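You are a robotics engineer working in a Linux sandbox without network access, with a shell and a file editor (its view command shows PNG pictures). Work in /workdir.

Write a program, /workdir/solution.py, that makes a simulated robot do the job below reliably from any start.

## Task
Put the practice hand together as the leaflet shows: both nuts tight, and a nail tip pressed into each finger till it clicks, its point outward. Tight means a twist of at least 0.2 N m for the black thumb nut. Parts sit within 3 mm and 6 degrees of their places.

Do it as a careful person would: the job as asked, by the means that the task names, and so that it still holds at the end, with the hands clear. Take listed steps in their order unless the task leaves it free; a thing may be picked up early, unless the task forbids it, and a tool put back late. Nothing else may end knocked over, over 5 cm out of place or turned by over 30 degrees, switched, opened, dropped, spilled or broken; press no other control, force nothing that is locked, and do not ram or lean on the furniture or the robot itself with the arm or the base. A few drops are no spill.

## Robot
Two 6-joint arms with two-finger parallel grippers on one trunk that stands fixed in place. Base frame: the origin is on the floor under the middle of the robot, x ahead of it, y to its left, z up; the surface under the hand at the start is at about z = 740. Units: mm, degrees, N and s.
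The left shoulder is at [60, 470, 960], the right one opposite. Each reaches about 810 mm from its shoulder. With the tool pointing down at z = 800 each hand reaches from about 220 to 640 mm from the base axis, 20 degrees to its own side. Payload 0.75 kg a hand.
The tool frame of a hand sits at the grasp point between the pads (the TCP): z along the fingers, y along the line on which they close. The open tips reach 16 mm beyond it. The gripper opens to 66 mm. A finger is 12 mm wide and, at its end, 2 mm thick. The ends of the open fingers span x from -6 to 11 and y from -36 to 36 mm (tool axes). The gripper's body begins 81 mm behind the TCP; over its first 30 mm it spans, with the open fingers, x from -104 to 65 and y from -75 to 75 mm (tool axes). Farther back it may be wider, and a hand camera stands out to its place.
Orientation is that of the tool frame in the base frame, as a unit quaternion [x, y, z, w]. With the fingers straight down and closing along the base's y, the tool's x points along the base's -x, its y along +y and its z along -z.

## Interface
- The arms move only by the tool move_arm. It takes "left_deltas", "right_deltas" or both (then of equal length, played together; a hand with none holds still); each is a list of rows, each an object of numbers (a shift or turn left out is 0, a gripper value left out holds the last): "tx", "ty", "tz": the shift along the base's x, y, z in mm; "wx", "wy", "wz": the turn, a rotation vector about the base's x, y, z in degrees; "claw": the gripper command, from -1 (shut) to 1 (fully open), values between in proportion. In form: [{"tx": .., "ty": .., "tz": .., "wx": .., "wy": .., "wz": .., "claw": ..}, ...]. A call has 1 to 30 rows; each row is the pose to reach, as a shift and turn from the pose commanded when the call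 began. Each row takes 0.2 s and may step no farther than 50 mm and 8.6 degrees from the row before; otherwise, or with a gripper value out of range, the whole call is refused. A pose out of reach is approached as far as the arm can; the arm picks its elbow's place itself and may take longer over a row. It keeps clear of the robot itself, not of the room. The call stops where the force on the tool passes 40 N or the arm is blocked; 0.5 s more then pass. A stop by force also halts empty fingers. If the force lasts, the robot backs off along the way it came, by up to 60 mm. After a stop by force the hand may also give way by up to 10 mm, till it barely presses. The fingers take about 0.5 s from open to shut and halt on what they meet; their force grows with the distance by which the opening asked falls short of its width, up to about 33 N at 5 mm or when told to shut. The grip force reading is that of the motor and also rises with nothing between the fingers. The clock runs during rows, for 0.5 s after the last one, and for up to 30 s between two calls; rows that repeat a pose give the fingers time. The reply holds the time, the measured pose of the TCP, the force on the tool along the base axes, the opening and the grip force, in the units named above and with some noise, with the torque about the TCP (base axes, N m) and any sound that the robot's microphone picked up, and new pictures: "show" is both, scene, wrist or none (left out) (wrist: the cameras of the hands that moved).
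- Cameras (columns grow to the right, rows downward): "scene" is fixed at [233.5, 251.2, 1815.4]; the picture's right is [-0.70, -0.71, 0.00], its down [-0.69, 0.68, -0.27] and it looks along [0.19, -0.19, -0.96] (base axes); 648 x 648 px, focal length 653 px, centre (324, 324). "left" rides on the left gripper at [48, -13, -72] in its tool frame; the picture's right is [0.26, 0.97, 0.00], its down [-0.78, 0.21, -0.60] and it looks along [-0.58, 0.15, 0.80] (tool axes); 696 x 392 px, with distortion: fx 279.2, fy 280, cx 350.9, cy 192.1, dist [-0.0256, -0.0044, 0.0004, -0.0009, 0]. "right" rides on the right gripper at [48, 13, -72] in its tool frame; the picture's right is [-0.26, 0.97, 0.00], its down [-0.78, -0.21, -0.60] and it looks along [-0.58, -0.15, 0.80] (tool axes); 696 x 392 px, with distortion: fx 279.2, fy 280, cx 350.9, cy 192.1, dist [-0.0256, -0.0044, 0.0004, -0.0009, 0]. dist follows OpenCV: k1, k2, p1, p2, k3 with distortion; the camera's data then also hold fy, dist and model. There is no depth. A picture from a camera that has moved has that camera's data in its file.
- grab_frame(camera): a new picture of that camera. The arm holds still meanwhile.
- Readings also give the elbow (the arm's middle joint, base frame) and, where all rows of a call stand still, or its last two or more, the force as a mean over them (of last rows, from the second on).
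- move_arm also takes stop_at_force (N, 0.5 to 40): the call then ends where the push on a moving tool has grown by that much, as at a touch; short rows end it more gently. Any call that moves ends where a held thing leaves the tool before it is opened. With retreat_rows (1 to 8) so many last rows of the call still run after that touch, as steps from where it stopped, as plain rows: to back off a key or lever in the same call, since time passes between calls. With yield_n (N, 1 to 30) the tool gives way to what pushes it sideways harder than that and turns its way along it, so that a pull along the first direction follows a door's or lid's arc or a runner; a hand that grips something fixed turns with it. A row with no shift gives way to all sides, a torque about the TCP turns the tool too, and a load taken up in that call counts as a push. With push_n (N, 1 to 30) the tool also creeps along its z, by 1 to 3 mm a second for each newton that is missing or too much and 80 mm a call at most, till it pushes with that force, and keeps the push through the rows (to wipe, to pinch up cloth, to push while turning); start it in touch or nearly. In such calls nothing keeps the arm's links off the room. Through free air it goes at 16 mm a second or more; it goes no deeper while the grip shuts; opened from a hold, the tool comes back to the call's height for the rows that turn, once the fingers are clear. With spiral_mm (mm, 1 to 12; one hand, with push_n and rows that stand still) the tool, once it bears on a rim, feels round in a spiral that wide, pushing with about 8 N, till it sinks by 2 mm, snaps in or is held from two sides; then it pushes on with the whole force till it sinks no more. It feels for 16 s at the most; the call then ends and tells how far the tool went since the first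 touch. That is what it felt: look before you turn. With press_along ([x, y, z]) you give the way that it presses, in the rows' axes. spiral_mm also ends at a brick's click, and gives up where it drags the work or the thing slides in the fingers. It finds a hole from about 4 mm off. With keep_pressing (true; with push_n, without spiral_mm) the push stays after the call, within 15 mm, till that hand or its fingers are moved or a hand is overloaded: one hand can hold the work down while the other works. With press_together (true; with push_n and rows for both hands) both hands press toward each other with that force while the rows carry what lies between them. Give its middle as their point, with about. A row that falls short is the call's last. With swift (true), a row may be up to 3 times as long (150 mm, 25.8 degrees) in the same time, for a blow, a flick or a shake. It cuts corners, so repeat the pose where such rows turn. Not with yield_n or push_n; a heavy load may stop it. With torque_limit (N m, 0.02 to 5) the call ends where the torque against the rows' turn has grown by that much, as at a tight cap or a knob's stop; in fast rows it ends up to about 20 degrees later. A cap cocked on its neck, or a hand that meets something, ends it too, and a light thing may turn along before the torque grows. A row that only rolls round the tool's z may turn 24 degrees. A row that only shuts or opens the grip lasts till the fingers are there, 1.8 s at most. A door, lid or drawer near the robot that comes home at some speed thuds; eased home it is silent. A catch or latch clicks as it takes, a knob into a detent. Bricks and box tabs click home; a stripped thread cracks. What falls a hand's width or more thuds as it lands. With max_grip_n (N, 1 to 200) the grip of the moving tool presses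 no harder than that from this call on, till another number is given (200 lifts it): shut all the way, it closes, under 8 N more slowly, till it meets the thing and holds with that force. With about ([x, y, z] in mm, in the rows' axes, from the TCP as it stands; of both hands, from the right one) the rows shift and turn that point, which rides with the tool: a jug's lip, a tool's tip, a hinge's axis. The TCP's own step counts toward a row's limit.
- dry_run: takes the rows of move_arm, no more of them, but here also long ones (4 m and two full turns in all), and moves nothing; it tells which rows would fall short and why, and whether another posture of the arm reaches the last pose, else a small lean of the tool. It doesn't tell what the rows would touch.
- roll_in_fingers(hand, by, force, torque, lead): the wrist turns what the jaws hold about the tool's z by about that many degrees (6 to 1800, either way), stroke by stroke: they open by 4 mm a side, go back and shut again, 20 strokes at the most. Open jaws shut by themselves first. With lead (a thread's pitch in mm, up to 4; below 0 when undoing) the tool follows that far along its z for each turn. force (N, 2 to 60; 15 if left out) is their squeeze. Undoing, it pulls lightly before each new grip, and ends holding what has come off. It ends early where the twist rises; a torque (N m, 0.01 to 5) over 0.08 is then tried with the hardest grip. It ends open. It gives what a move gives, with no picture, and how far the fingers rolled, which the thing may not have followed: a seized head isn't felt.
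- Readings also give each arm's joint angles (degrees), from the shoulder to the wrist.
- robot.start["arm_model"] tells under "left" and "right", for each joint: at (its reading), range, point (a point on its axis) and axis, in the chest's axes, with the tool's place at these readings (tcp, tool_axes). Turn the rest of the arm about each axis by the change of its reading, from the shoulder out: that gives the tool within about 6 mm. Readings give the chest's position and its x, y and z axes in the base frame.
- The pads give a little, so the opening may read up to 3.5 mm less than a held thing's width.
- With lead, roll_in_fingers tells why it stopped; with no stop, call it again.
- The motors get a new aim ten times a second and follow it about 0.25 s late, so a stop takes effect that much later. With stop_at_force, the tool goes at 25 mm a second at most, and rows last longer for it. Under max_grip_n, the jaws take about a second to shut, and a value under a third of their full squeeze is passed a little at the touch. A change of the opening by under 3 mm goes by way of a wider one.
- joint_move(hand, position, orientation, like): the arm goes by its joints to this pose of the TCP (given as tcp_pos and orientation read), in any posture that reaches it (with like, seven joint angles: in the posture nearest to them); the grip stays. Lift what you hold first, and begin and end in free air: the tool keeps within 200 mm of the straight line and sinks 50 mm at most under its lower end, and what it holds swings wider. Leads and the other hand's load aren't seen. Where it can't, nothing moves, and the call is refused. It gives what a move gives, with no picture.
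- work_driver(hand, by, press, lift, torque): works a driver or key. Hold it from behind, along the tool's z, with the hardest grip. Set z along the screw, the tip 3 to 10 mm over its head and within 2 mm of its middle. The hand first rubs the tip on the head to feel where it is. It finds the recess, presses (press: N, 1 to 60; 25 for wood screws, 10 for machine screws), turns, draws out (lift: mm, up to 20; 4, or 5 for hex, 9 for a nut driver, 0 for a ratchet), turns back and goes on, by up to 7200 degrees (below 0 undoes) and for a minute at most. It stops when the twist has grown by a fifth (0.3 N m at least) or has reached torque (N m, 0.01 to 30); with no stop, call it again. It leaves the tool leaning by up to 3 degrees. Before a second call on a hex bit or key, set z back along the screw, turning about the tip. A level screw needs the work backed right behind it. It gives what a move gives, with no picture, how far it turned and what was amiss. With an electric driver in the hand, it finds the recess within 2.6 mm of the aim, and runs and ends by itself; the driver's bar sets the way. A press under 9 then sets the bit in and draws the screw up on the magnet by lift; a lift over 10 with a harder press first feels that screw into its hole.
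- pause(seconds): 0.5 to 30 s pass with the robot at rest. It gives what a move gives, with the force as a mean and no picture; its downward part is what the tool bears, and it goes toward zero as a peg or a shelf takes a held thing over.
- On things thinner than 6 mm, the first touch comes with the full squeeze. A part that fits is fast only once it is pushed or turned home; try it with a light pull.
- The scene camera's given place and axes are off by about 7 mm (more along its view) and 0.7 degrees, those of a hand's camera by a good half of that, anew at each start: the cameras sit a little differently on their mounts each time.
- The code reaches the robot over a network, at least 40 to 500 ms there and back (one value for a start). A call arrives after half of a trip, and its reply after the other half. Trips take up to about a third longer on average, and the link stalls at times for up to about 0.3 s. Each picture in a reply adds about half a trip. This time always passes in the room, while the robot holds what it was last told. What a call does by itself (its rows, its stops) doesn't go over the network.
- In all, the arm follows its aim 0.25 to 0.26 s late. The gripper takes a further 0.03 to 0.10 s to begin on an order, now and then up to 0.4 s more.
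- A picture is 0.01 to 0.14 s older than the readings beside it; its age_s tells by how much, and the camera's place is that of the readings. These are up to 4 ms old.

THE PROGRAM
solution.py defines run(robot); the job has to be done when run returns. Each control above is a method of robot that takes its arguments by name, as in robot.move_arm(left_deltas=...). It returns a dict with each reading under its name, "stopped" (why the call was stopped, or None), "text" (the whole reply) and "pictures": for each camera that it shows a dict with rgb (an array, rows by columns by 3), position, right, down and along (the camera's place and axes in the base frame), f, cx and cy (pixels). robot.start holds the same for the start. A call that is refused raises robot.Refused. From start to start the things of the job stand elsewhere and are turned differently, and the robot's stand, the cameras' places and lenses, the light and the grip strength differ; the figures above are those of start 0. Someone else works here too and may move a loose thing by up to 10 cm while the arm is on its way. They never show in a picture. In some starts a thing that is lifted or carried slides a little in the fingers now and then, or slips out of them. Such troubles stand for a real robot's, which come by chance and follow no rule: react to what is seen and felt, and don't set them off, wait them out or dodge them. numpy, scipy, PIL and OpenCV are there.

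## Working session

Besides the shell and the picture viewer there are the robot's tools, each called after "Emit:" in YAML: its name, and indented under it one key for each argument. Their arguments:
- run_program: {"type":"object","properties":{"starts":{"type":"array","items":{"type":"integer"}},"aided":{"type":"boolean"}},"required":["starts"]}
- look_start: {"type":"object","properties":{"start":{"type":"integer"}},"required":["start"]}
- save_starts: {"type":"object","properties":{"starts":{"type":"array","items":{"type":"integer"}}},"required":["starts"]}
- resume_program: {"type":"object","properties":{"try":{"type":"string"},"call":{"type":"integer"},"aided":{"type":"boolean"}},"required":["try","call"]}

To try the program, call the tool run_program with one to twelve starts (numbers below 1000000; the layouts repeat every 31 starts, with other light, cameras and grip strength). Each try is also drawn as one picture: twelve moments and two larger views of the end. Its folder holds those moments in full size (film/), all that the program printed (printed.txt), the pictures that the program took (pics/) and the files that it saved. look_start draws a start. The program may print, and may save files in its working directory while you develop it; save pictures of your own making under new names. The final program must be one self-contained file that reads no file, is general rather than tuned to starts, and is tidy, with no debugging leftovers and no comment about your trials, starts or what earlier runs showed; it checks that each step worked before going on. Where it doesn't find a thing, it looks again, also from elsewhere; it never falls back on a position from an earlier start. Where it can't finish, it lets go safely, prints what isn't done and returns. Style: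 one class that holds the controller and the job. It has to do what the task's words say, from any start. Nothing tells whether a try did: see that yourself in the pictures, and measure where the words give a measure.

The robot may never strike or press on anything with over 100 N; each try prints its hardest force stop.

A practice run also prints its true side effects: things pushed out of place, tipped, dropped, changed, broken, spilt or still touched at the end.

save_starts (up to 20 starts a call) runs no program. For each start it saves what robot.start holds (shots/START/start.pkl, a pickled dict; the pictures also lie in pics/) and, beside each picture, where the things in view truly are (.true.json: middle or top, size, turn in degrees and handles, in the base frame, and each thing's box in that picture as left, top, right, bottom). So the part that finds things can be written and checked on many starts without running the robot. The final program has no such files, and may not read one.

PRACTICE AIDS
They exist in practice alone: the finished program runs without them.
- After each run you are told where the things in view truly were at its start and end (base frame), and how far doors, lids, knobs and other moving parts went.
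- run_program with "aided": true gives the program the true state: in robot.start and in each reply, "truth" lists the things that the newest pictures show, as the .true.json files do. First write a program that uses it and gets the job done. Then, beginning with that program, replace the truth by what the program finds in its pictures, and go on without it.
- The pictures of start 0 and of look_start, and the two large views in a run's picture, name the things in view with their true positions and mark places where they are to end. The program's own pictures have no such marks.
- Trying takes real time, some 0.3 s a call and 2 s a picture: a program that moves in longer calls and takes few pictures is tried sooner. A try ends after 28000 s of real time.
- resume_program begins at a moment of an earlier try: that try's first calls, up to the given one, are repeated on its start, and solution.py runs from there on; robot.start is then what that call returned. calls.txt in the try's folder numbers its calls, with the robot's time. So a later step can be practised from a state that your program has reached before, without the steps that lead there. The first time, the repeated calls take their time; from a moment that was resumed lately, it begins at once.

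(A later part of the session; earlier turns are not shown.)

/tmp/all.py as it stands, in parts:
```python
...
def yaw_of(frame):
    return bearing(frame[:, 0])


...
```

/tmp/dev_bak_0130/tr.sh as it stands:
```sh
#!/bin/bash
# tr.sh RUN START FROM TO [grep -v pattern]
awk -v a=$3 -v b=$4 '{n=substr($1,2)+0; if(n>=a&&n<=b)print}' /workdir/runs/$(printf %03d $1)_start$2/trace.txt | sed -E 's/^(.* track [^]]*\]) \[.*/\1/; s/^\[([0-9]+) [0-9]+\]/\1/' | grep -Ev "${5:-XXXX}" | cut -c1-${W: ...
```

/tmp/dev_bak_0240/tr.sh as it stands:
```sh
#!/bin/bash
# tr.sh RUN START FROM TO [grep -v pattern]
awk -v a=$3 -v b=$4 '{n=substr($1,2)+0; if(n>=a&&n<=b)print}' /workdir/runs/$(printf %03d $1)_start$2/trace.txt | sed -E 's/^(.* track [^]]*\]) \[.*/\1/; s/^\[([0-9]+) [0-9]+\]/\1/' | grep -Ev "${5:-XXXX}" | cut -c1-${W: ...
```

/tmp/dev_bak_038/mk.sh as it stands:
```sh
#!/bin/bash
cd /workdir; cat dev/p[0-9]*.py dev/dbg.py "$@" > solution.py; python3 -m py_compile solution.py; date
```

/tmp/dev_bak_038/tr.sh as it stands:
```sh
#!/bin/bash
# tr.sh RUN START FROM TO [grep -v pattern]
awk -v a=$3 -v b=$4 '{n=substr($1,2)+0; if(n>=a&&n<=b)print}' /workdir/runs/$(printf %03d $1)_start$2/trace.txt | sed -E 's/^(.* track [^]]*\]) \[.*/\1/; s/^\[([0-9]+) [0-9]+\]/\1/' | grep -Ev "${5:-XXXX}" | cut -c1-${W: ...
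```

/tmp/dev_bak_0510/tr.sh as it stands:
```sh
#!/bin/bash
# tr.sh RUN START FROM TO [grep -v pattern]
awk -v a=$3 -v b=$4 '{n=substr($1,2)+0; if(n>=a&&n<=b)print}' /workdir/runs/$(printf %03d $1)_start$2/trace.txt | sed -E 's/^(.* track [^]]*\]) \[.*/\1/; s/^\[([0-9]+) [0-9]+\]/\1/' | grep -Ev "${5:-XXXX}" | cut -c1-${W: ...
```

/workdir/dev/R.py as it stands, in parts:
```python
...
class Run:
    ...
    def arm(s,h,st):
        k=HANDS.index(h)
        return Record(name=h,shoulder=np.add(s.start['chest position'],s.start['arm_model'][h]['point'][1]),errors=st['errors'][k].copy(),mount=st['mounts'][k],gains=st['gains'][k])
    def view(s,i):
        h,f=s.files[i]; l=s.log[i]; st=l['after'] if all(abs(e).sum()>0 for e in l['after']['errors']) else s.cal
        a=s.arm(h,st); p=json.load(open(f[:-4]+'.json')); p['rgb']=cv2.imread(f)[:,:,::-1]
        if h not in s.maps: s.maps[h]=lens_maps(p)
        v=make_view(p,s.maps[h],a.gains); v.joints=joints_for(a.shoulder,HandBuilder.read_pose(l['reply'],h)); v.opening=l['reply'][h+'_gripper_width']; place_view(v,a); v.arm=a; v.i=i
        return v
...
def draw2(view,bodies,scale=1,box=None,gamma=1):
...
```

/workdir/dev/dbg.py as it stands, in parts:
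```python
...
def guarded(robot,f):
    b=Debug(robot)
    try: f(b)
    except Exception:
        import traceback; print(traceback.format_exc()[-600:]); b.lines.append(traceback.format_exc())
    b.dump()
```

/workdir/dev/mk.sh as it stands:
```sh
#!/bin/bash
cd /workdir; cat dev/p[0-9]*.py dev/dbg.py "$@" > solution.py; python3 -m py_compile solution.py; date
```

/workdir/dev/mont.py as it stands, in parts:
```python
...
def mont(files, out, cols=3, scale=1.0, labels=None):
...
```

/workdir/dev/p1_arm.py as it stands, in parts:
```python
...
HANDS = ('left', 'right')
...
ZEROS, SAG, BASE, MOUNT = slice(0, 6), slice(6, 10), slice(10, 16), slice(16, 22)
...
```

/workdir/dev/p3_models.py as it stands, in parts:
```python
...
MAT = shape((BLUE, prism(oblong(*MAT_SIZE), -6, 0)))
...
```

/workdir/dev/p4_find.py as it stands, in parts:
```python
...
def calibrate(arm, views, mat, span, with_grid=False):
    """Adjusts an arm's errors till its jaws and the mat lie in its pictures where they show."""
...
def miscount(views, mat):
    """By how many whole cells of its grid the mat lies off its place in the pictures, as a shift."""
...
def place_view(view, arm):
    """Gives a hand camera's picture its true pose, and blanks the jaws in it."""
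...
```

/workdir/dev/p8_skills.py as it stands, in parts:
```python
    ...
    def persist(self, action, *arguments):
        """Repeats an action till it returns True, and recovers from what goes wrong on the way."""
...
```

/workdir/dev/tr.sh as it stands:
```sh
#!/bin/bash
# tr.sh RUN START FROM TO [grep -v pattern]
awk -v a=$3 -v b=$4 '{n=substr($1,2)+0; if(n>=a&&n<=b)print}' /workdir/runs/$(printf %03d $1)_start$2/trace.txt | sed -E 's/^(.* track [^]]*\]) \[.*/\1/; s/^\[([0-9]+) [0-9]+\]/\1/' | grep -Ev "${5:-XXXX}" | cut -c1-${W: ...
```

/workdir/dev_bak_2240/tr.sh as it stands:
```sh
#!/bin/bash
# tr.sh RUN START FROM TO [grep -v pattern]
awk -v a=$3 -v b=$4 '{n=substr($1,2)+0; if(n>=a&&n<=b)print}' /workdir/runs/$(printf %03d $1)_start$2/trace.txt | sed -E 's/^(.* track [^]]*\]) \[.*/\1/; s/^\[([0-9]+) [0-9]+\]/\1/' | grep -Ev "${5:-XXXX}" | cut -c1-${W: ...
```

```bash
cd /workdir/dev; cat dbg.py | head -80; cat > e24.py <<EOF
def job(b):
    print('bearings',b.persist(b.get_bearings)); print('fetched',b.persist(b.fetch_rest), b.pulls, round(b.reply['time_s']))
def run(robot): guarded(robot,job)
EOF
bash mk.sh dev/e24.py; sed -n 465,520p p6_control.py
```

```text
import pickle, time, io, zlib, base64
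np.set_printoptions(precision=2,suppress=True,linewidth=250)
RESUME=None
class Proxy:
    def __init__(s,robot,b): s.robot=robot; s.b=b; s.start=robot.start; s.Refused=robot.Refused
    def __getattr__(s,name):
        def f(**kw):
            b=s.b; b.snap()
            r=getattr(s.robot,name)(**kw)
            b.log.append(dict(control=name,kw={k:(v[-1:]+[len(v)] if 'deltas' in k else v) for k,v in kw.items()},reply={k:v for k,v in r.items() if k!='pictures'},pics=list(r.get('pictures',{})),before=b.state() if r.get('pictures') else None,aims=[getattr(a,'aim',None) for a in b.arms]))
            extra=[l for l in r['text'].split('\n') if not l.startswith(('left_','right_','chest','time_s','left joints','right joints','stopped','truth','picture','stops so')) and l.strip()]
            if extra and name!='grab_frame': b.say('  TEXT',*[e.replace('approached as far as the arm can','') for e in extra])
            return r
        return f
class Pk(pickle.Pickler):
    def persistent_id(s,o):
        if isinstance(o,Record):
            for k,v in FORMS.items():
                if o is v: return k
class Upk(pickle.Unpickler):
    def persistent_load(s,k): return FORMS[k]
class Debug(HandBuilder):
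    def __init__(self,robot):
        self.log=[]; self.lines=[]; self.t0=time.time(); self.first=0
        if RESUME:
            self.first,self.st,blob,aims=pickle.loads(zlib.decompress(base64.b85decode(RESUME)))
            self.__dict__.update(Upk(io.BytesIO(blob)).load()); self.robot=Proxy(robot,self)
            for a in self.arms:
                p=self.st['pictures'][a.name]; a.maps=lens_maps(dict(p,rgb=np.zeros(p['rgb'],np.uint8)))
            for a,m in zip(self.arms,aims): a.aim=m
            self.note(robot.start)
        else:
            self.st={k:v for k,v in robot.start.items() if k!='pictures'}; self.st['pictures']={h:dict(p,rgb=p['rgb'].shape) for h,p in robot.start['pictures'].items()}
            super().__init__(Proxy(robot,self))
    def say(self,*a):
        self.lines.append(f"[{self.first+len(self.log)} {self.reply['time_s']:.0f}] "+' '.join(' '.join(str(x).split()).replace('[ ','[').replace(' ]',']') for x in a))
    def where(self,T): return np.r_[T[:3,3],yaw_of(T),tilt_of(T)].round(1)
    def snap(self):
        if not self.log: return
        if self.log[-1]['pics']: self.log[-1]['after']=self.state()
        maps=[a.maps for a in self.arms]
        for a in self.arms: a.maps=None
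        f=io.BytesIO(); Pk(f).dump({k:v for k,v in self.__dict__.items() if k not in('robot','log','lines','t0','first','st','reply','views')})
        for a,m in zip(self.arms,maps): a.maps=m
        self.log[-1]['blob']=f.getvalue()
    def state(self):
        return dict(mat=self.mat,errors=[a.errors.copy() for a in self.arms],gains=[a.gains.copy() for a in self.arms],mounts=[a.mount for a in self.arms],
            things=[(t.kind,t.pose.copy(),t.spread.copy(),t.step and t.step.name,[a.name for a in self.arms if a.held is t]) for t in self.things])
    def dump(self):
        self.snap()
        if self.log: self.log[-1]['after']=self.state()
        pickle.dump(dict(start=self.st,log=self.log,first=self.first),open('log.pkl','wb')); open('trace.txt','w').write('\n'.join(self.lines)+'\n')
        print('wall',round(time.time()-self.t0),'cpu',round(time.process_time()))
def guarded(robot,f):
    b=Debug(robot)
    try: f(b)
    except Exception:
        import traceback; print(traceback.format_exc()[-600:]); b.lines.append(traceback.format_exc())
    b.dump()
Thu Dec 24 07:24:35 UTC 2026
```

Emit:
run_program:
  starts: [378,409]

```text
start 378: the program ran to its end; ended at 698 s after 258 calls; force stops 0; side effects: none; picture: runs/040_start378/film.png
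truly, at the start (base frame, mm): hand rest middle [461.0, 25.0, 784.0], turned -90.0 degrees; round riser middle [340.0, 155.0, 755.0], turned 59.0 degrees; round riser middle [319.0, 211.0, 755.0], turned -169.0 degrees; finger bolster middle [335.0, 403.0, 760.0], turned -50.0 degrees; palm shell middle [517.0, 205.0, 755.0], turned -90.0 degrees; practice thumb middle [587.0, -241.0, 755.0], turned 3.0 degrees; medium practice finger middle [522.0, -130.0, 755.0], turned -90.0 degrees; medium practice finger middle [450.0, -93.0, 755.0], turned 95.0 degrees; short practice finger middle [279.0, -238.0, 749.0], turned 154.0 degrees; domed hand shell middle [512.0, 420.0, 752.0], turned -111.0 degrees; black thumb nut middle [345.0, -353.0, 752.0], turned -42.0 degrees; black thumb nut middle [342.0, -122.0, 752.0], turned 129.0 degrees; red nail tip middle [408.0, -130.0, 757.0], turned -90.0 degrees; red nail tip middle [408.0, -180.0, 757.0], turned -90.0 degrees; red nail tip middle [408.0, -230.0, 757.0], turned -90.0 degrees; red nail tip middle [408.0, -280.0, 757.0], turned -90.0 degrees
truly, at the end (base frame, mm): hand rest middle [343.0, 45.0, 784.0], turned -46.0 degrees; round riser middle [381.0, 269.0, 755.0], turned 70.0 degrees; round riser middle [319.0, 211.0, 755.0], turned -169.0 degrees; finger bolster middle [335.0, 403.0, 760.0], turned -50.0 degrees; palm shell middle [517.0, 205.0, 755.0], turned -90.0 degrees; practice thumb middle [587.0, -241.0, 755.0], turned 3.0 degrees; medium practice finger middle [522.0, -130.0, 755.0], turned -90.0 degrees; long practice finger middle [469.0, -439.0, 749.0], turned -144.0 degrees; medium practice finger middle [357.0, -481.0, 749.0], turned 91.0 degrees; short practice finger middle [279.0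, -238.0, 749.0], turned 154.0 degrees; domed hand shell middle [511.0, 420.0, 752.0], turned -111.0 degrees; black thumb nut middle [342.0, -123.0, 752.0], turned 131.0 degrees; red nail tip middle [408.0, -130.0, 757.0], turned -90.0 degrees; red nail tip middle [408.0, -180.0, 757.0], turned -90.0 degrees; red nail tip middle [408.0, -230.0, 757.0], turned -90.0 degrees; red nail tip middle [408.0, -280.0, 757.0], turned -90.0 degrees
bearings True
Setback at 280 s: the rest is not where it was
Setback at 315 s: the rest is not where it was
Setback at 348 s: the rest is not where it was
Setback at 382 s: the rest is not where it was
Setback at 420 s: the rest is not where it was
Setback at 453 s: the rest is not where it was
Setback at 486 s: the rest is not where it was
Setback at 520 s: the rest is not where it was
Setback at 556 s: the rest is not where it was
Setback at 590 s: the rest is not where it was
Setback at 624 s: the rest is not where it was
Setback at 659 s: the rest is not where it was
Setback at 695 s: the rest is not where it was
fetched False 2 698
wall 541 cpu 146

start 409: the program ran to its end; ended at 339 s after 161 calls; force stops 0; side effects: none; picture: runs/040_start409/film.png
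truly, at the start (base frame, mm): hand rest middle [461.0, 25.0, 784.0], turned -90.0 degrees; round riser middle [340.0, 155.0, 755.0], turned 60.0 degrees; round riser middle [319.0, 211.0, 755.0], turned -169.0 degrees; finger bolster middle [335.0, 403.0, 760.0], turned -50.0 degrees; palm shell middle [517.0, 205.0, 755.0], turned -90.0 degrees; practice thumb middle [587.0, -241.0, 755.0], turned 3.0 degrees; medium practice finger middle [522.0, -130.0, 755.0], turned -90.0 degrees; long practice finger middle [469.0, -439.0, 749.0], turned -144.0 degrees; medium practice finger middle [450.0, -93.0, 755.0], turned 95.0 degrees; short practice finger middle [279.0, -238.0, 749.0], turned 154.0 degrees; domed hand shell middle [511.0, 420.0, 752.0], turned -111.0 degrees; black thumb nut middle [345.0, -353.0, 752.0], turned -42.0 degrees; black thumb nut middle [342.0, -122.0, 752.0], turned 129.0 degrees; red nail tip middle [408.0, -130.0, 757.0], turned -90.0 degrees; red nail tip middle [408.0, -180.0, 757.0], turned -90.0 degrees; red nail tip middle [408.0, -230.0, 757.0], turned -90.0 degrees
truly, at the end (base frame, mm): hand rest middle [395.0, 39.0, 784.0], turned -13.0 degrees; round riser middle [381.0, 272.0, 755.0], turned 67.0 degrees; round riser middle [319.0, 211.0, 755.0], turned -169.0 degrees; finger bolster middle [335.0, 403.0, 760.0], turned -50.0 degrees; palm shell middle [357.0, 546.0, 749.0], turned -90.0 degrees; practice thumb middle [587.0, -241.0, 755.0], turned 3.0 degrees; medium practice finger middle [522.0, -130.0, 755.0], turned -90.0 degrees; long practice finger middle [469.0, -439.0, 749.0], turned -144.0 degrees; medium practice finger middle [333.0, -480.0, 749.0], turned 90.0 degrees; short practice finger middle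 [279.0, -238.0, 749.0], turned 154.0 degrees; domed hand shell middle [511.0, 420.0, 752.0], turned -111.0 degrees; black thumb nut middle [345.0, -353.0, 752.0], turned -42.0 degrees; black thumb nut middle [342.0, -122.0, 752.0], turned 129.0 degrees; red nail tip middle [408.0, -130.0, 757.0], turned -90.0 degrees; red nail tip middle [408.0, -180.0, 757.0], turned -90.0 degrees; red nail tip middle [408.0, -230.0, 757.0], turned -90.0 degrees
bearings True
fetched True 3 339
wall 294 cpu 64
```

```bash
cd /workdir/dev; W=200 bash tr.sh 40 378 55 175 | head -90
```

```text
55 calibrated right 0.99 [-0.14 -0.33 -0.48 2.39 0.06 1.59 0.01 -0.01 -0.05 0.06 2.45 -41.15 -2.33 0.39 0.41 -0.31 -2.29 1.36 -1.62 0.01 0.1 -0.19]
55 found rest 0.79 [463.1 15.9 745.9 -179.8 0.2] 0.99
55 found dome 0.99 [511.3 410.6 744.9 159.6 4.9] 0.96
55 found bolster 0.81 [335.8 393.6 745.3 130.1 1.4] 1.0
55 found thumb 0.97 [589.8 -277.6 745.9 -87.1 0.1] 0.96
55 found long finger 0.96 [473.2 -476.2 740. 126.1 0.1] 0.97
55 found medium finger 0.95 [452.4 -130.4 746.4 5.5 0.1] 0.94
55 found nail 0.99 [417.2 -367. 758.1 -179.8 0.] 0.93
55 found nail 0.99 [416.1 -167.3 758.3 179.8 0.] 0.83
55 found nail 0.98 [417. -317.1 758.1 -179.9 0.] 0.98
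55 found nail 0.97 [416.8 -267.1 758.2 180. 0.1] 0.9
55 found nail 0.96 [416.6 -217. 758.2 179.6 0.1] 0.9
55 found nut 0.83 [349.1 -390.5 746.1 1.5 0.] 1.0
55 found nut 0.74 [345. -160. 746.1 0.7 0.] 0.97
55 found riser 0.73 [320.7 201.6 746.7 0.5 1.4] 1.0
55 found riser 0.71 [342. 145.2 746.2 0.3 0.1] 1.0
55 found short finger 0.72 [282.6 -275.9 739.8 64.2 0.] 0.71
55 found palm 0.86 [517.8 197. 745.2 -179.7 0.2] 0.94
55 found medium finger 0.68 [525.2 -166.7 746.6 -179.7 1.7] 0.65
55 DRAG [463. 16. -180.] 96.2 [370. 3. -100.] 1.3
55 MOVE rest 0.4 left [-2 -70 24] 9 [374.3 -4. 746.1 -151.9 0.2]
58 track rest 0.99 183 [-0.05 -0.32 -0.4 0. -0.12 0.]
63 approach [2. -0.6 -7.5] [0.1 -0.4 -2.7] [-0.5 -0.3 -1.9] [-0.6 -0.2 -0.2] [0.1 0.1 0.1]
64 closed 27.0 29.9 [-0.57 0.63 -0.11 0.21 0.09 0.11]
72 dragged 0.99 [0.72 2.65 -0.52]
72 DRAG [375. -1. -152.] 37.1 [370. 3. -100.] 1.3
72 MOVE ~riser 0.0 left [0. 0. 8.] [0. 0. -45.] [383.8 257.6 746. 0.3 0.] relay
74 track riser 0.97 164 [-0.4 -0.7 0.1 0.05 -0.02 -0.05]
78 approach [2.2 -1.1 -7.2] [0.7 -0.4 -2.9] [0.6 0.6 -0.3] [-0.1 0.2 0.3]
79 closed 25.2 30.1 [-0. 1.09 -0.3 0.15 0.46 0.42]
82 track riser 0.99 164 [-0.07 -0.07 -0.18 -0.09 -0.18 -0.19]
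88 track riser 0.98 178 [-1.61 1.67 -0.17 -0.04 0.04 -0.68]
88 DRAG [375. -1. -152.] 37.1 [370. 3. -100.] 1.3
88 MOVE rest 0.3 left [-93 10 24] 5 [349.4 32.3 746. -135.5 0.]
90 track rest 0.99 165 [-0.4 0.09 -0.27 -0.09 0.16 0.01]
94 approach [2.8 -0.4 -7.] [0.9 -0.6 -2.] [0.3 -0.3 -0.7] [-0.2 0.1 0.1]
95 closed 5.5 30.4 [-0.29 0.28 -0.36 -0.03 0.18 0.09]
103 dragged 0.98 [-3.68 2.14 0.19]
103 DRAG [346. 34. -135.] 29.0 [370. 3. -100.] 1.3
103 MOVE ~medium finger 0.1 right [-36.75 0. 3.5] [0. 0. 0.] [362.6 -517.5 740. 0.3 0.] relay
106 track medium finger 0.94 188 [-0.26 0.63 0.04 -0.06 0.4 0.15]
111 approach [2.5 -0.4 -7.5] [0.6 -0.7 -2.4] [0.1 -0.3 -1.1] [0. 0.2 0.4] [-0.1 0. -0.3]
112 closed 11.9 29.9 [-1.2 -0.03 0.34 -0.14 0.16 -0.35]
115 track medium finger 0.69 111 [0.82 0.44 -0.1 0.07 0.19 0.35]
121 track medium finger 0.91 188 [-1.25 -0.2 -0.6 -0.22 0.41 0.62]
121 DRAG [346. 34. -135.] 29.0 [370. 3. -100.] 1.3
121 MOVE rest 0.2 right [82 60 16] 7 [400.3 23.8 745.9 -111.2 0.1]
123 track rest 0.08 162 [-0.84 -0. -0.08 -0.29 -0.26 -0.15]
123 TROUBLE the rest is not where it was
131 found rest 0.94 [345.5 6.9 746. -135.3 0.3] 1.0
131 DRAG [346. 7. -135.] 26.2 [370. 3. -100.] 1.3
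131 MOVE rest 0.6 left [-93 10 24] 1 [351.3 17.9 746.1 -133.2 0.3]
134 track rest 0.03 142 [0.2 -0.48 -0.03 -0.08 0.08 -0.62]
134 TROUBLE the rest is not where it was
142 found rest 0.88 [345.4 34.7 746.2 -135.3 0.3] 1.0
142 DRAG [345. 35. -135.] 29.0 [370. 3. -100.] 1.3
142 MOVE rest 0.8 right [82 60 16] 7 [400. 24.1 746.1 -111.3 0.3]
145 track rest 0.1 160 [-0.65 0.42 0.07 0.23 -0.32 0.74]
145 TROUBLE the rest is not where it was
153 found rest 0.89 [345.4 6.9 746. -135.3 0.3] 1.0
153 DRAG [345. 7. -135.] 26.2 [370. 3. -100.] 1.3
153 MOVE rest 0.7 left [-93 10 24] 1 [351.2 17.9 746. -133.3 0.3]
156 track rest 0.08 195 [0.36 -0.15 -0.05 -0.07 -0.32 0.7]
156 TROUBLE the rest is not where it was
165 found rest 0.87 [345.5 34.7 746. -135.3 0.1] 1.0
165 DRAG [346. 35. -135.] 29.0 [370. 3. -100.] 1.3
165 MOVE rest 0.8 right [82 60 16] 7 [400.1 24.1 746. -111.2 0.1]
168 track rest 0.01 234 [0.08 -0. -0. 0. 0.01 0.15]
168 TROUBLE the rest is not where it was
```

```bash
cd /workdir/dev; grep -n "^def \|^[A-Z_]* =" p2_vision.py p4_find.py | cut -c1-150; grep -n "def calibrate" -B45 -A75 p4_find.py
```

```text
p2_vision.py:4:TINTS = np.array([[170, 170, 170], [85, 115, 155], [200, 200, 200], [205, 160, 138], [105, 72, 150],
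p2_vision.py:8:def contrast_table():
p2_vision.py:23:def shape(*pieces):
p2_vision.py:48:def project(view, points):
p2_vision.py:55:def rays(view, pixels):
p2_vision.py:61:def sample(image, pixels):
p2_vision.py:67:def cast(view, pixels, bodies):
p2_vision.py:92:def outline(view, form, frame, others, count=260):
p2_vision.py:137:def peaks(response, steps, floor):
p2_vision.py:147:def cross_sections(view, marks, span, sides):
p2_vision.py:156:def find_edges(view, marks, span):
p2_vision.py:168:def equations(view, marks, frame, about, width):
p2_vision.py:185:def fit(views, form, prior, spread, others=(), spans=(10, 4, 2.5)):
p2_vision.py:206:def loose(*sigmas):
p2_vision.py:210:def lens_maps(picture):
p2_vision.py:220:def camera_pose(picture):
p2_vision.py:225:def white_balance(rgb):
p2_vision.py:238:def make_view(picture, maps, gains):
p4_find.py:5:VIEW_SLACK = loose(0.3, 0.3, 0.3, 0.07, 0.07, 0.07)
p4_find.py:6:CELL = 1.5
p4_find.py:8:DARK_PATCHES = {HOLE: ([np.ones((11, 1)), np.ones((1, 11)), np.eye(9), np.eye(9)[::-1]], (0.25, 0.45)),
p4_find.py:11:MAP_CORNER = np.array([TABLE_FRONT - 20, -TABLE_SIDE])
p4_find.py:12:MAP_SHAPE = (int(2 * TABLE_SIDE / CELL), int((TABLE_BACK + 70 - TABLE_FRONT) / CELL))
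p4_find.py:15:def colour_classes(rgb):
p4_find.py:32:def find_mat(view):
p4_find.py:47:def grid_marks(view, mat, span):
p4_find.py:72:def calibrate(arm, views, mat, span, with_grid=False):
p4_find.py:107:def miscount(views, mat):
p4_find.py:122:def place_view(view, arm):
p4_find.py:134:def ground_under(slabs, points):
p4_find.py:142:def colour_maps(views, slabs, height):
p4_find.py:171:def vacancy(mat, outlines):
p4_find.py:180:def stencils(form, axes, cell):
p4_find.py:202:def likely_places(maps, vacant, mat, form, side, count):
p4_find.py:221:def lookalikes(kind, side):
p4_find.py:231:def hub_shows(views, frame):
p4_find.py:239:def settled(form, slabs, frame):
p4_find.py:248:def lying_poses(form, slabs, frame):
p4_find.py:278:def best_views(views, form, frame, count):
p4_find.py:289:def colour_agreement(views, form, frame, others):
p4_find.py:303:def gap(first, second, enough=25.0):
27-    classes[SKIN] = above(red - green, 0.125 - paleness) * above(red - blue, 0.2 - paleness) * (1 - classes[RED])
28-    classes[WHITE] = np.clip(1 - sum(classes.values()), 0, 1)
29-    return classes
30-
31-
32-def find_mat(view):
33-    """The pose of the middle of the mat's top, from a picture that shows most of it."""
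34-    blue = colour_classes(view.rgb * np.float32([1.1, 1, 1]))[BLUE] * (view.rgb[..., 2] > 50)
35-    cells = np.stack(np.meshgrid(np.arange(-400, 400, 5), np.arange(-700, 700, 5), 0), axis=-1)[:, :, 0]
36-    best, guess = 0.2, None
37-    for yaw in range(-30, 31, 2):
38-        frame = flat(500, 0, MAT_TOP, yaw)
39-        share = cv2.blur(sample(blue, project(view, carry(frame, cells))[0]), tuple((MAT_SIZE / 5).astype(int)))
40-        if share.max() > best:
41-            best, guess = share.max(), frame @ pose(cells.reshape(-1, 3)[share.argmax()])
42-    if guess is None:
43-        return None
44-    return fit([view], MAT, guess, loose(40, 40, 0.001, 0.001, 0.001, 4), spans=(25, 10, 5)).pose
45-
46-
47-def grid_marks(view, mat, span):
48-    """Marks on the lines printed on the mat, with the light ridges found beside them."""
49-    points, ways = [], []
50-    for axis in (0, 1):
51-        ticks = [np.linspace(-size / 2, size / 2, 2 * cells + 1)[int(index == axis)::2]
52-                 for index, (size, cells) in enumerate(zip(GRID_SIZE, GRID_CELLS))]
53-        points.append(np.stack(np.meshgrid(*ticks, 0), axis=-1).reshape(-1, 3))
54-        ways.append(np.tile(np.eye(3)[axis], (len(points[-1]), 1)))
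55-    points, ways = np.vstack(points), np.vstack(ways)
56-    pixels, depth = project(view, carry(mat, points))
57-    steep = unit(view.pose[:3, 3] - carry(mat, points))[:, 2] > 0.6
58-    keep = steep & (depth > 30) & (sample(view.clear, pixels) > 0.99)
59-    if keep.sum() < 10:
60-        return None
61-    along = project(view, carry(mat, points + ways))[0] - pixels
62-    marks = Record(points=points[keep], pixels=pixels[keep], normal=unit(along[keep]) @ [[0, 1], [-1, 0]])
63-    steps, colours, clear = cross_sections(view, marks, span, np.linspace(-5, 5, 7))
64-    light = colours.mean(axis=2)
65-    bare = ((colour_classes(colours)[BLUE] > 0.5) & clear).all(axis=1, keepdims=True)
66-    ridge = light[:, 3:-3] - (light[:, :-6] + light[:, 6:]) / 2
67-    marks.offset, height = peaks(ridge * bare, steps[3:-3], 1.0)
68-    marks.trust = np.minimum(height / 5, 1) * height / np.maximum(height[:, :1], 1e-6)
69-    return marks
70-
71-
72:def calibrate(arm, views, mat, span, with_grid=False):
73-    """Adjusts an arm's errors till its jaws and the mat lie in its pictures where they show."""
74-    mat_marks, jaw_marks = [], []
75-    for view in views:
76-        close = Record(**vars(view))
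77-        close.pose, close.clear = camera_mount(arm, arm.errors), np.ones_like(view.clear)
78-        for form, frame in jaw_bodies(pose(), view.opening, JAWS):
79-            marks = outline(close, form, frame, jaw_bodies(pose(), view.opening, JAW_BASES), 100)
80-            if marks:
81-                jaw_marks.append((close, find_edges(close, marks, min(span, 4) if mat is not None else span), frame))
82-        place_view(view, arm)
83-        if mat is not None:
84-            marks = outline(view, MAT, mat, [])
85-            lines = with_grid and grid_marks(view, mat, span)
86-            mat_marks += [(view, found) for found in (marks and find_edges(view, marks, span), lines) if found]
87-    for width in span * np.array([0.9, 0.6, 0.45, 0.35]):
88-        terms = []
89-        for view, marks, frame in jaw_marks:
90-            view.pose = camera_mount(arm, arm.errors)
91-            slopes = np.eye(len(arm.errors))[MOUNT]
92-            terms.append((slopes, len(jaw_marks) * loose(0.2, 0.2, 0.2, 0.2, 0.2, 0.2),
93-                          *equations(view, marks, frame, view.pose[:3, 3], width if mat is None else 1.2)))
94-        for view, marks in mat_marks:
95-            view.pose, slopes = camera_slopes(arm, arm.errors, view.joints)
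96-            terms.append((slopes, VIEW_SLACK, *equations(view, marks, mat, view.pose[:3, 3], width)))
97-        certainty = np.diag(ERROR_SIGMAS ** -2)
98-        pull = -certainty @ arm.errors
99-        for slopes, slack, own_certainty, own_pull in terms:
100-            damped = slopes.T @ np.linalg.inv(np.eye(6) + own_certainty @ slack)
101-            certainty, pull = certainty + damped @ own_certainty @ slopes, pull - damped @ own_pull
102-        arm.errors += np.linalg.solve(certainty, pull)
103-    return np.mean([np.mean(abs(marks.miss[marks.trust[:, 0] > 0.5]) < 1.5) for _, marks in mat_marks
104-                    if marks.trust.max() > 0.5] or 0)
105-
106-
107-def miscount(views, mat):
108-    """By how many whole cells of its grid the mat lies off its place in the pictures, as a shift."""
109-    cell, steps = GRID_SIZE / GRID_CELLS, np.linspace(-1, 1, 30)
110-    rim = np.vstack([np.c_[steps, np.full(30, side)][:, ::order] for side in (-1, 1) for order in (-1, 1)])
111-    shifts = np.array([(x, y) for x in (0, -1, 1) for y in (0, -1, 1, -2, 2)]) * cell
112-    scores = 0
113-    for view in views:
114-        inner, outer = (project(view, (rim * (MAT_SIZE / 2 + margin) + shifts[:, None]) @ mat[:3, :2].T + mat[:3, 3])[0]
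115-                        for margin in (-5, 7))
116-        blue = colour_classes(sample(view.rgb, inner))[BLUE] - colour_classes(sample(view.rgb, outer))[BLUE]
117-        scores += (blue * sample(view.clear, inner) * sample(view.clear, outer)).sum(axis=1)
118-    miscount.scores = scores  #D
119-    return mat[:3, :2] @ shifts[np.argmax(scores)]
120-
121-
122-def place_view(view, arm):
123-    """Gives a hand camera's picture its true pose, and blanks the jaws in it."""
124-    view.tool = true_tool(arm.shoulder, arm.errors, view.joints)
125-    view.pose = view.tool @ camera_mount(arm, arm.errors)
126-    covered = np.ones(view.clear.shape, np.uint8)
127-    covered[1:-1, 1:-1] = 0
128-    for form, frame in jaw_bodies(view.tool, view.opening, JAWS + JAW_BASES):
129-        corners = project(view, carry(frame, form.points))[0]
130-        cv2.fillConvexPoly(covered, cv2.convexHull(corners.round().astype(np.int32)), 1)
131-    view.clear = 1 - cv2.dilate(covered, np.ones((7, 7), np.uint8)).astype(np.float32)
132-
133-
134-def ground_under(slabs, points):
135-    """Height under each point of the table or of the (pose of the top, size) slabs that lie on it."""
136-    heights = np.full(points.shape[:-1], TABLE_TOP)
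137-    for top, size in slabs:
138-        heights[(abs(carry(inverse(top), points)[..., :2]) < size / 2).all(axis=-1)] = top[2, 3]
139-    return heights
140-
141-
142-def colour_maps(views, slabs, height):
143-    """The table from above, as a map for each tint: 1 where it shows, -1 where it doesn't, 0 unseen."""
144-    mat = slabs[0][0]
145-    cells = np.stack(np.meshgrid(*map(np.arange, MAP_SHAPE[::-1])), axis=-1) * CELL + MAP_CORNER
146-    points = carry(mat, np.dstack([cells, np.zeros(MAP_SHAPE)]))
147-    points[..., 2] = cv2.blur(ground_under(slabs, points), (15, 15)) + height
```

```bash
cd /workdir/dev; cat t32.py | head -50; echo ------; cat R.py | head -50; echo -----; grep -n "SURVEY" -A6 p*.py | head -30; grep -h "calibrated" ../runs/0*/trace.txt | wc -l
```

```text
# offline identify benchmark vs truth: t32.py RUNS...
from R import *
import re,time
from multiprocessing import Pool
NM={'riser':'riser','bolster':'bolster','palm':'palm','practice thumb':'thumb','medium':'medium finger','long':'long finger','short':'short finger','domed':'dome','nut':'nut','nail tip':'nail','hand rest':'rest'}
def truth(st):
    out=[]
    for f in glob.glob(f'/workdir/shots/{int(st)%31}/pics/*.true.json'):
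        d=json.load(open(f)); d=d['things'] if isinstance(d,dict) else d
        for t in d:
            k=[v for n,v in NM.items() if n in t['name']]
            if k: out.append((k[0],np.array(t['centre'])))
    return out
def one(a):
    n,st=a; r=Run(n,st); b=r.builder(); last=max(i for i in r.idx if not all(abs(e).sum()>0 for e in r.log[i]['before']['errors'])); vs=[r.view(i) for i in r.idx if i<=last]
    b.say=lambda *a:0; t=time.time(); b.identify(vs); T=truth(st)
    s=''
    for t in b.things:
        d=min([norm((carry(t.pose,t.form.middle)-p)[:2]) for k,p in T if k==t.kind] or [99])
        if t.score<.8 or d>30 or tilt_of(t.pose)>15: s+=f" {t.kind[:3]}{t.score*100:.0f}"+(f"/{tilt_of(t.pose):.0f}" if tilt_of(t.pose)>3 else '')+(f'?{t.pose[:2,3].round()}' if d>30 else '')
    return f'{n}:{st}'+s+' '+' '.join(k.upper() for k in FORMS if b.lacking(k))
if __name__=='__main__':
    A=[tuple(n.split(':')) for n in sys.argv[1:] if ':' in n]+[(n,re.search(r'start(\d+)',d).group(1)) for n in sys.argv[1:] if ':' not in n for d in sorted(glob.glob(f'/workdir/runs/{int(n):03d}_start*/trace.txt'))]
    with Pool(2,maxtasksperchild=2) as p:
        for s in p.imap(one,A): print(s)
------
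from V import *
import json
class Run:
    def __init__(s,n,st=None):
        s.dir=rundir(n,st); d=pickle.load(open(s.dir+'/log.pkl','rb')); s.log=d['log']; s.start=d['start']; s.first=d.get('first',0)
        s.files={}
        for h in HANDS:
            fs=sorted([f for f in glob.glob(f'{s.dir}/pics/*_{h}.png') if not f.endswith(f'/000_{h}.png')],key=lambda f:int(f.split('/')[-1].split('_')[0]))
            idx=[i for i,l in enumerate(s.log) if h in l['pics']]
            for i,f in zip(idx,fs[len(fs)-len(idx):] if len(fs)>len(idx) else fs): s.files[i]=(h,f)
        s.maps={}
        s.idx=sorted(s.files)
        s.cal=next((l['after'] for l in s.log if l.get('after') and all(abs(e).sum()>0 for e in l['after']['errors'])),None)
    def arm(s,h,st):
        k=HANDS.index(h)
        return Record(name=h,shoulder=np.add(s.start['chest position'],s.start['arm_model'][h]['point'][1]),errors=st['errors'][k].copy(),mount=st['mounts'][k],gains=st['gains'][k])
    def view(s,i):
        h,f=s.files[i]; l=s.log[i]; st=l['after'] if all(abs(e).sum()>0 for e in l['after']['errors']) else s.cal
        a=s.arm(h,st); p=json.load(open(f[:-4]+'.json')); p['rgb']=cv2.imread(f)[:,:,::-1]
        if h not in s.maps: s.maps[h]=lens_maps(p)
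        v=make_view(p,s.maps[h],a.gains); v.joints=joints_for(a.shoulder,HandBuilder.read_pose(l['reply'],h)); v.opening=l['reply'][h+'_gripper_width']; place_view(v,a); v.arm=a; v.i=i
        return v
    def at(s,n):
        "view for trace tag [n ..]"
        return s.view(max(i for i in s.idx if i<n-s.first))
    def things(s,i,when='after'): return [(FORMS[t[0]],t[1]) for t in s.log[i][when]['things']]
    def show(s,ns,scale=1,box=None,cols=2,when='after',plain=False,gamma=1):
        ims=[]
        for n in ns:
            v=s.at(n); th=[] if plain else s.things(v.i,when)
            ims.append(draw2(v,th,scale,box,gamma))
        mont(ims,'/workdir/v/a.png',cols,1,list(ns))
    def builder(s,cls=None,n=None):
        b=object.__new__(cls or Quiet); st=s.cal if n is None else s.log[s.at(n).i]['after']
        b.mat=st['mat']; b.things=[]; b.steps=leaflet_steps(); b.rest=None; b.lost=None; b.hunches=[]; b.ghosts=[]; b.dice=np.random.default_rng(0); b.mishaps=0; b.arms=[s.arm(h,st) for h in HANDS]
        for a in b.arms: a.held=None
        return b
def draw2(view,bodies,scale=1,box=None,gamma=1):
    im=draw(view,[],scale,box,gamma); o=np.zeros(2) if box is None else np.array(box[:2])
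    for k,b in enumerate(bodies):
        m=outline(view,b[0],b[1],bodies[:k]+bodies[k+1:],400)
        if m is None: continue
        for p in ((m.pixels-o+0.5)*scale-0.5)[::2 if scale<2 else 1]:
            x,y=np.round(p).astype(int)
            if 0<=x<im.shape[1] and 0<=y<im.shape[0]: im[y:y+1+(scale>2),x:x+1+(scale>2)]=(0,255,0)
    return im
class Quiet(HandBuilder):
    def say(self,*a): print(' '.join(' '.join(str(x).split()) for x in a))
    def where(self,T): return np.r_[T[:3,3],yaw_of(T),tilt_of(T)].round(1)
-----
p5_plan.py:200:SURVEY = [(-120, 440, 300, 0, 66), (-150, 340, 280, -20, 20), (-70, 200, 290, -40, 66), (-70, 90, 280, -130, 20),
p5_plan.py-201-          (-160, 100, 310, -190, 20), (90, 0, 310, -190, 20), (170, 40, 310, -190, 20), (100, 220, 290, -50, 20),
p5_plan.py-202-          (50, 360, 290, -120, 20), (0, 510, 310, -110, 20), (130, 470, 310, -180, 20), (230, 350, 290, -190, 66)]
--
p6_control.py:259:                for x, y, distance, heading, opening in SURVEY]
p6_control.py-260-
p6_control.py-261-    def get_bearings(self):
p6_control.py-262-        """Finds the mat, calibrates both arms on it and finds all the things."""
p6_control.py-263-        self.stand_clear()
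p6_control.py-264-        for picture in (self.robot.grab_frame(camera='scene'), self.robot.start):
p6_control.py-265-            scene = picture['pictures']['scene']
266
```

```bash
cd /workdir/dev; cat > t40.py <<'EOF'
from R import *
def survey_views(r,h):
    last=max(i for i in r.idx if not all(abs(e).sum()>0 for e in r.log[i]['before']['errors']))
    return [r.view(i) for i in r.idx if i<=last and r.files[i][0]==h]
if __name__=='__main__':
    r=Run(sys.argv[1],sys.argv[2]); mat=r.cal['mat']; print('mat',mat[:3,3],yaw_of(mat))
    for h in HANDS:
        own=survey_views(r,h); arm=r.arm(h,r.cal); arm.errors[:]=0
        for span in (30,12,5): calibrate(arm,own,None,span)
        for span in (70,40,20,10,6,4):
            a=calibrate(arm,own,mat,span,with_grid=span<7); print(h,span,round(a,2),arm.errors[BASE].round(1))
        m=miscount(own,mat); print(m.round(1)); print(miscount.scores.reshape(3,5).round())
        arm.errors[BASE][:3]-=m
        for span in (4,2.5):
            a=calibrate(arm,own,mat,span,with_grid=True); print(h,span,round(a,2),arm.errors[BASE].round(1))
        m=miscount(own,mat); print(m.round(1)); print(miscount.scores.reshape(3,5).round())
    for v in own: place_view(v,arm)
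    mont([draw2(v,[(MAT,mat)]) for v in own],'/workdir/v/a.png',3,0.75,list(range(len(own))))
EOF
python3 t40.py 40 378; grep -n "GRID_SIZE\|MAT_SIZE =\|GRID_CELLS" p3_models.py; grep -n "ERROR_SIGMAS" -A3 p1_arm.py | head
```

```text
mat [460.1  -16.98 746.  ] 0.28060426855894094
left 70 0.55 [ 4.9 -9.7 -0.9 -0.2  0.1  1.1]
left 40 0.63 [  0.5 -12.2  -1.2  -0.4   0.2   1.1]
left 20 0.68 [ 0.9 -7.9 -0.4 -0.6  0.2  1.1]
left 10 0.86 [ 1.8 -7.  -0.1 -0.4  0.   1.1]
left 6 0.93 [ 1.5 -6.9 -0.1 -0.4  0.   1.1]
left 4 0.96 [ 1.9 -6.6 -0.4 -0.3 -0.   1.1]
[0. 0. 0.]
[[262. 226. 228. 220. 225.]
 [ 13. -25. -35. -27. -34.]
 [ 21. -13. -12. -12. -18.]]
left 4 0.96 [ 1.7 -6.8 -1.1 -0.3  0.   1.1]
left 2.5 0.98 [ 1.7 -6.8 -0.1 -0.3 -0.   1.1]
[0. 0. 0.]
[[263. 226. 228. 220. 222.]
 [ 13. -25. -35. -27. -37.]
 [ 21. -14. -12. -11. -20.]]
right 70 0.66 [ -1.  -38.   -0.3   0.1   0.1  -0.5]
right 40 0.74 [  0.9 -40.   -1.4   0.3   0.2  -0.4]
right 20 0.97 [  1.7 -40.5  -2.4   0.4   0.3  -0.3]
right 10 0.98 [  2.3 -41.2  -2.7   0.5   0.3  -0.3]
right 6 0.96 [  2.4 -41.3  -3.    0.4   0.4  -0.3]
right 4 0.97 [  2.5 -41.2  -2.7   0.4   0.4  -0.3]
[0. 0. 0.]
[[331. 206. 205. 202. 196.]
 [ 82. -30. -28. -32. -33.]
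 [ 94. -23. -23. -27. -24.]]
right 4 0.97 [  2.5 -41.2  -2.7   0.4   0.4  -0.3]
right 2.5 0.99 [  2.6 -41.1  -2.5   0.4   0.4  -0.3]
[0. 0. 0.]
[[330. 205. 205. 203. 196.]
 [ 80. -31. -28. -32. -33.]
 [ 93. -24. -23. -26. -24.]]
7:MAT_SIZE, GRID_SIZE, GRID_CELLS = np.array([298.0, 778.5]), np.array([277.2, 757.6]), (14, 38)
86:ERROR_SIGMAS = np.array([1, 1, 1, 3, 3, 3, 0.04, 0.1, 0.4, 0.4, 15, 15, 6, 0.4, 0.4, 1.5, 5, 5, 6, 0.5, 0.5, 0.5])
87-
88-
89-def joint_errors(errors, joints):
```

View /workdir/v/a.png

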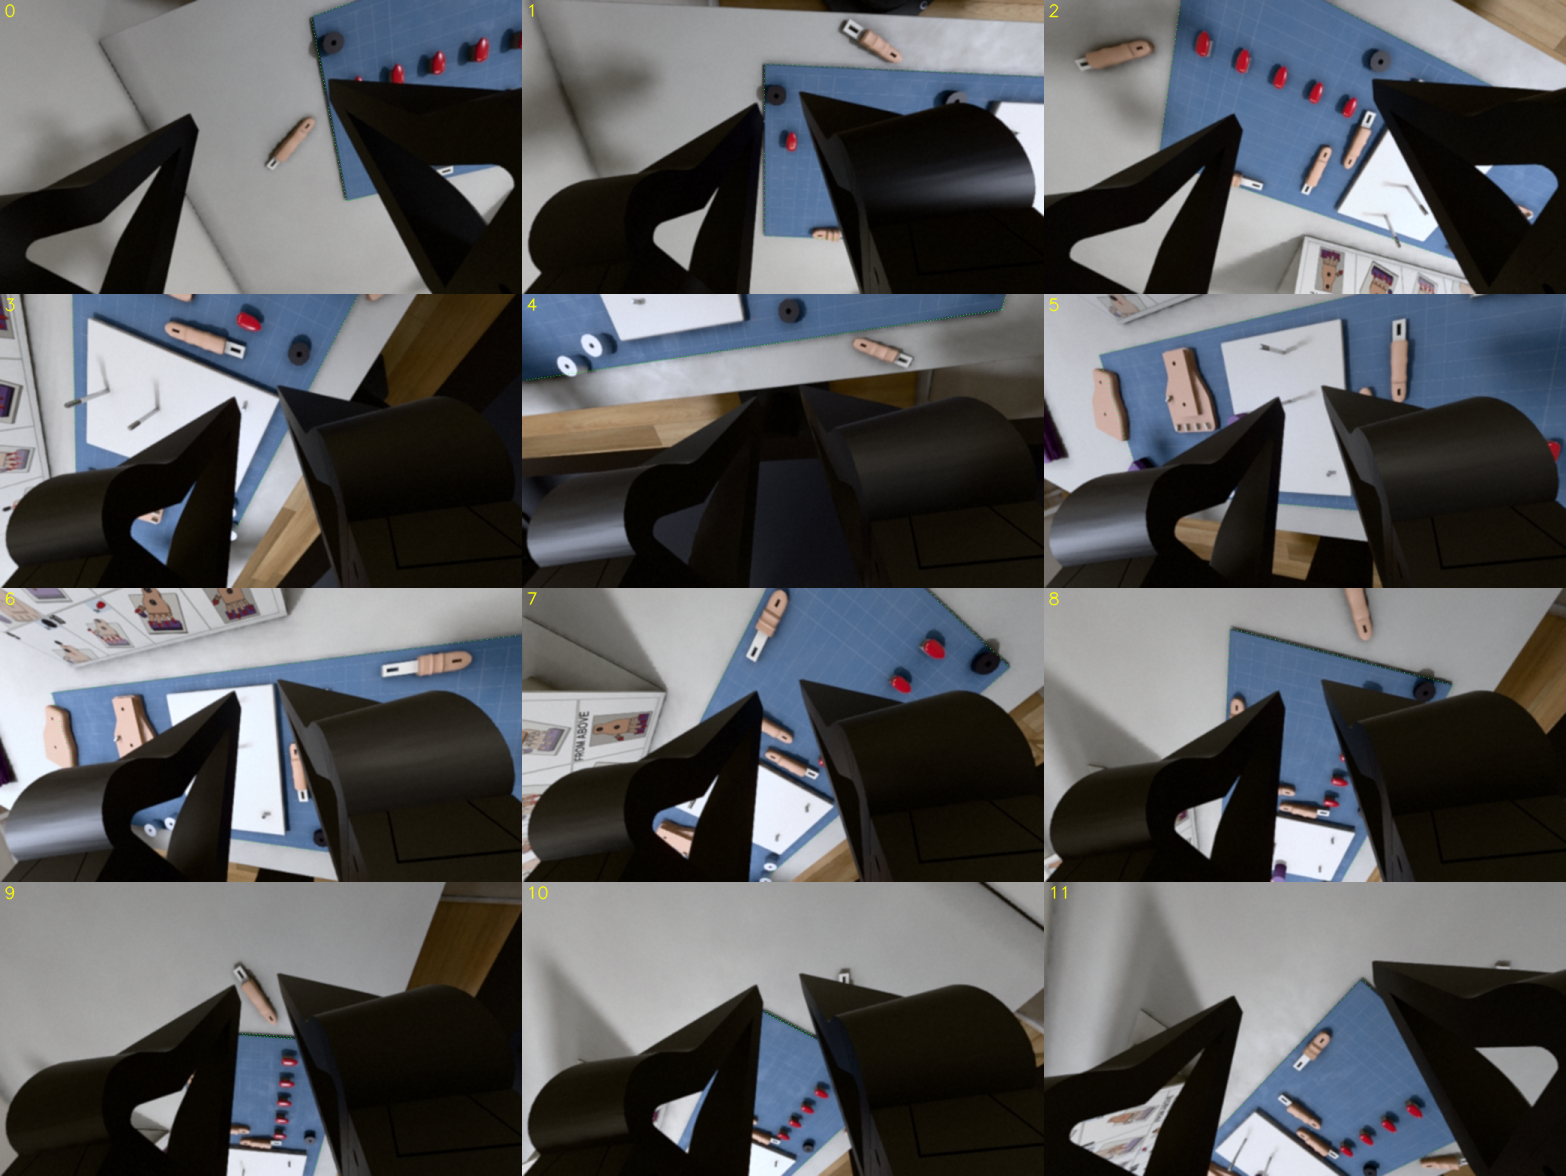

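```bash
cd /workdir/dev; python3 - <<'EOF'
from t40 import *
r=Run(40,378); mat=r.cal['mat']
own=survey_views(r,'left')
mont([draw2(v,[(MAT,mat)]) for v in own],'/workdir/v/a.png',3,0.75,list(range(len(own))))
EOF
cp ../runs/040_start378/pics/*6_scene.png ../v/b.png; ls ../runs/040_start378/pics/*scene*; grep -h calibrated ../runs/040_start409/trace.txt ../runs/040_start378/trace.txt
```

```text
../runs/040_start378/pics/000_scene.json
../runs/040_start378/pics/000_scene.png
../runs/040_start378/pics/006_scene.json
../runs/040_start378/pics/006_scene.png
[32 69] calibrated left 1.0 [0.35 -0.33 0.11 -4.34 0.42 -1.97 0.02 0.03 -0.09 -0.12 -5.41 -2.69 -1.32 -0.29 -0.1 0.79 1.55 -1.74 -0.79 0.03 0.21 0.14]
[57 116] calibrated right 0.99 [-0.32 -0.49 -0.59 2.48 0.15 1.59 0.02 0.01 -0.07 -0. -13.22 -8.05 -2.52 0.26 0.46 -0.71 -2.95 0.08 1.35 -0.36 0.15 0.04]
[30 62] calibrated left 0.98 [0.5 -0.12 -0.13 -4.26 0.62 -1.97 0.03 -0.01 -0.08 0.19 1.64 -7.14 -0.94 -0.34 0. 1.12 -0.13 2.79 2.23 -0.21 0.13 0.06]
[55 113] calibrated right 0.99 [-0.14 -0.33 -0.48 2.39 0.06 1.59 0.01 -0.01 -0.05 0.06 2.45 -41.15 -2.33 0.39 0.41 -0.31 -2.29 1.36 -1.62 0.01 0.1 -0.19]
```

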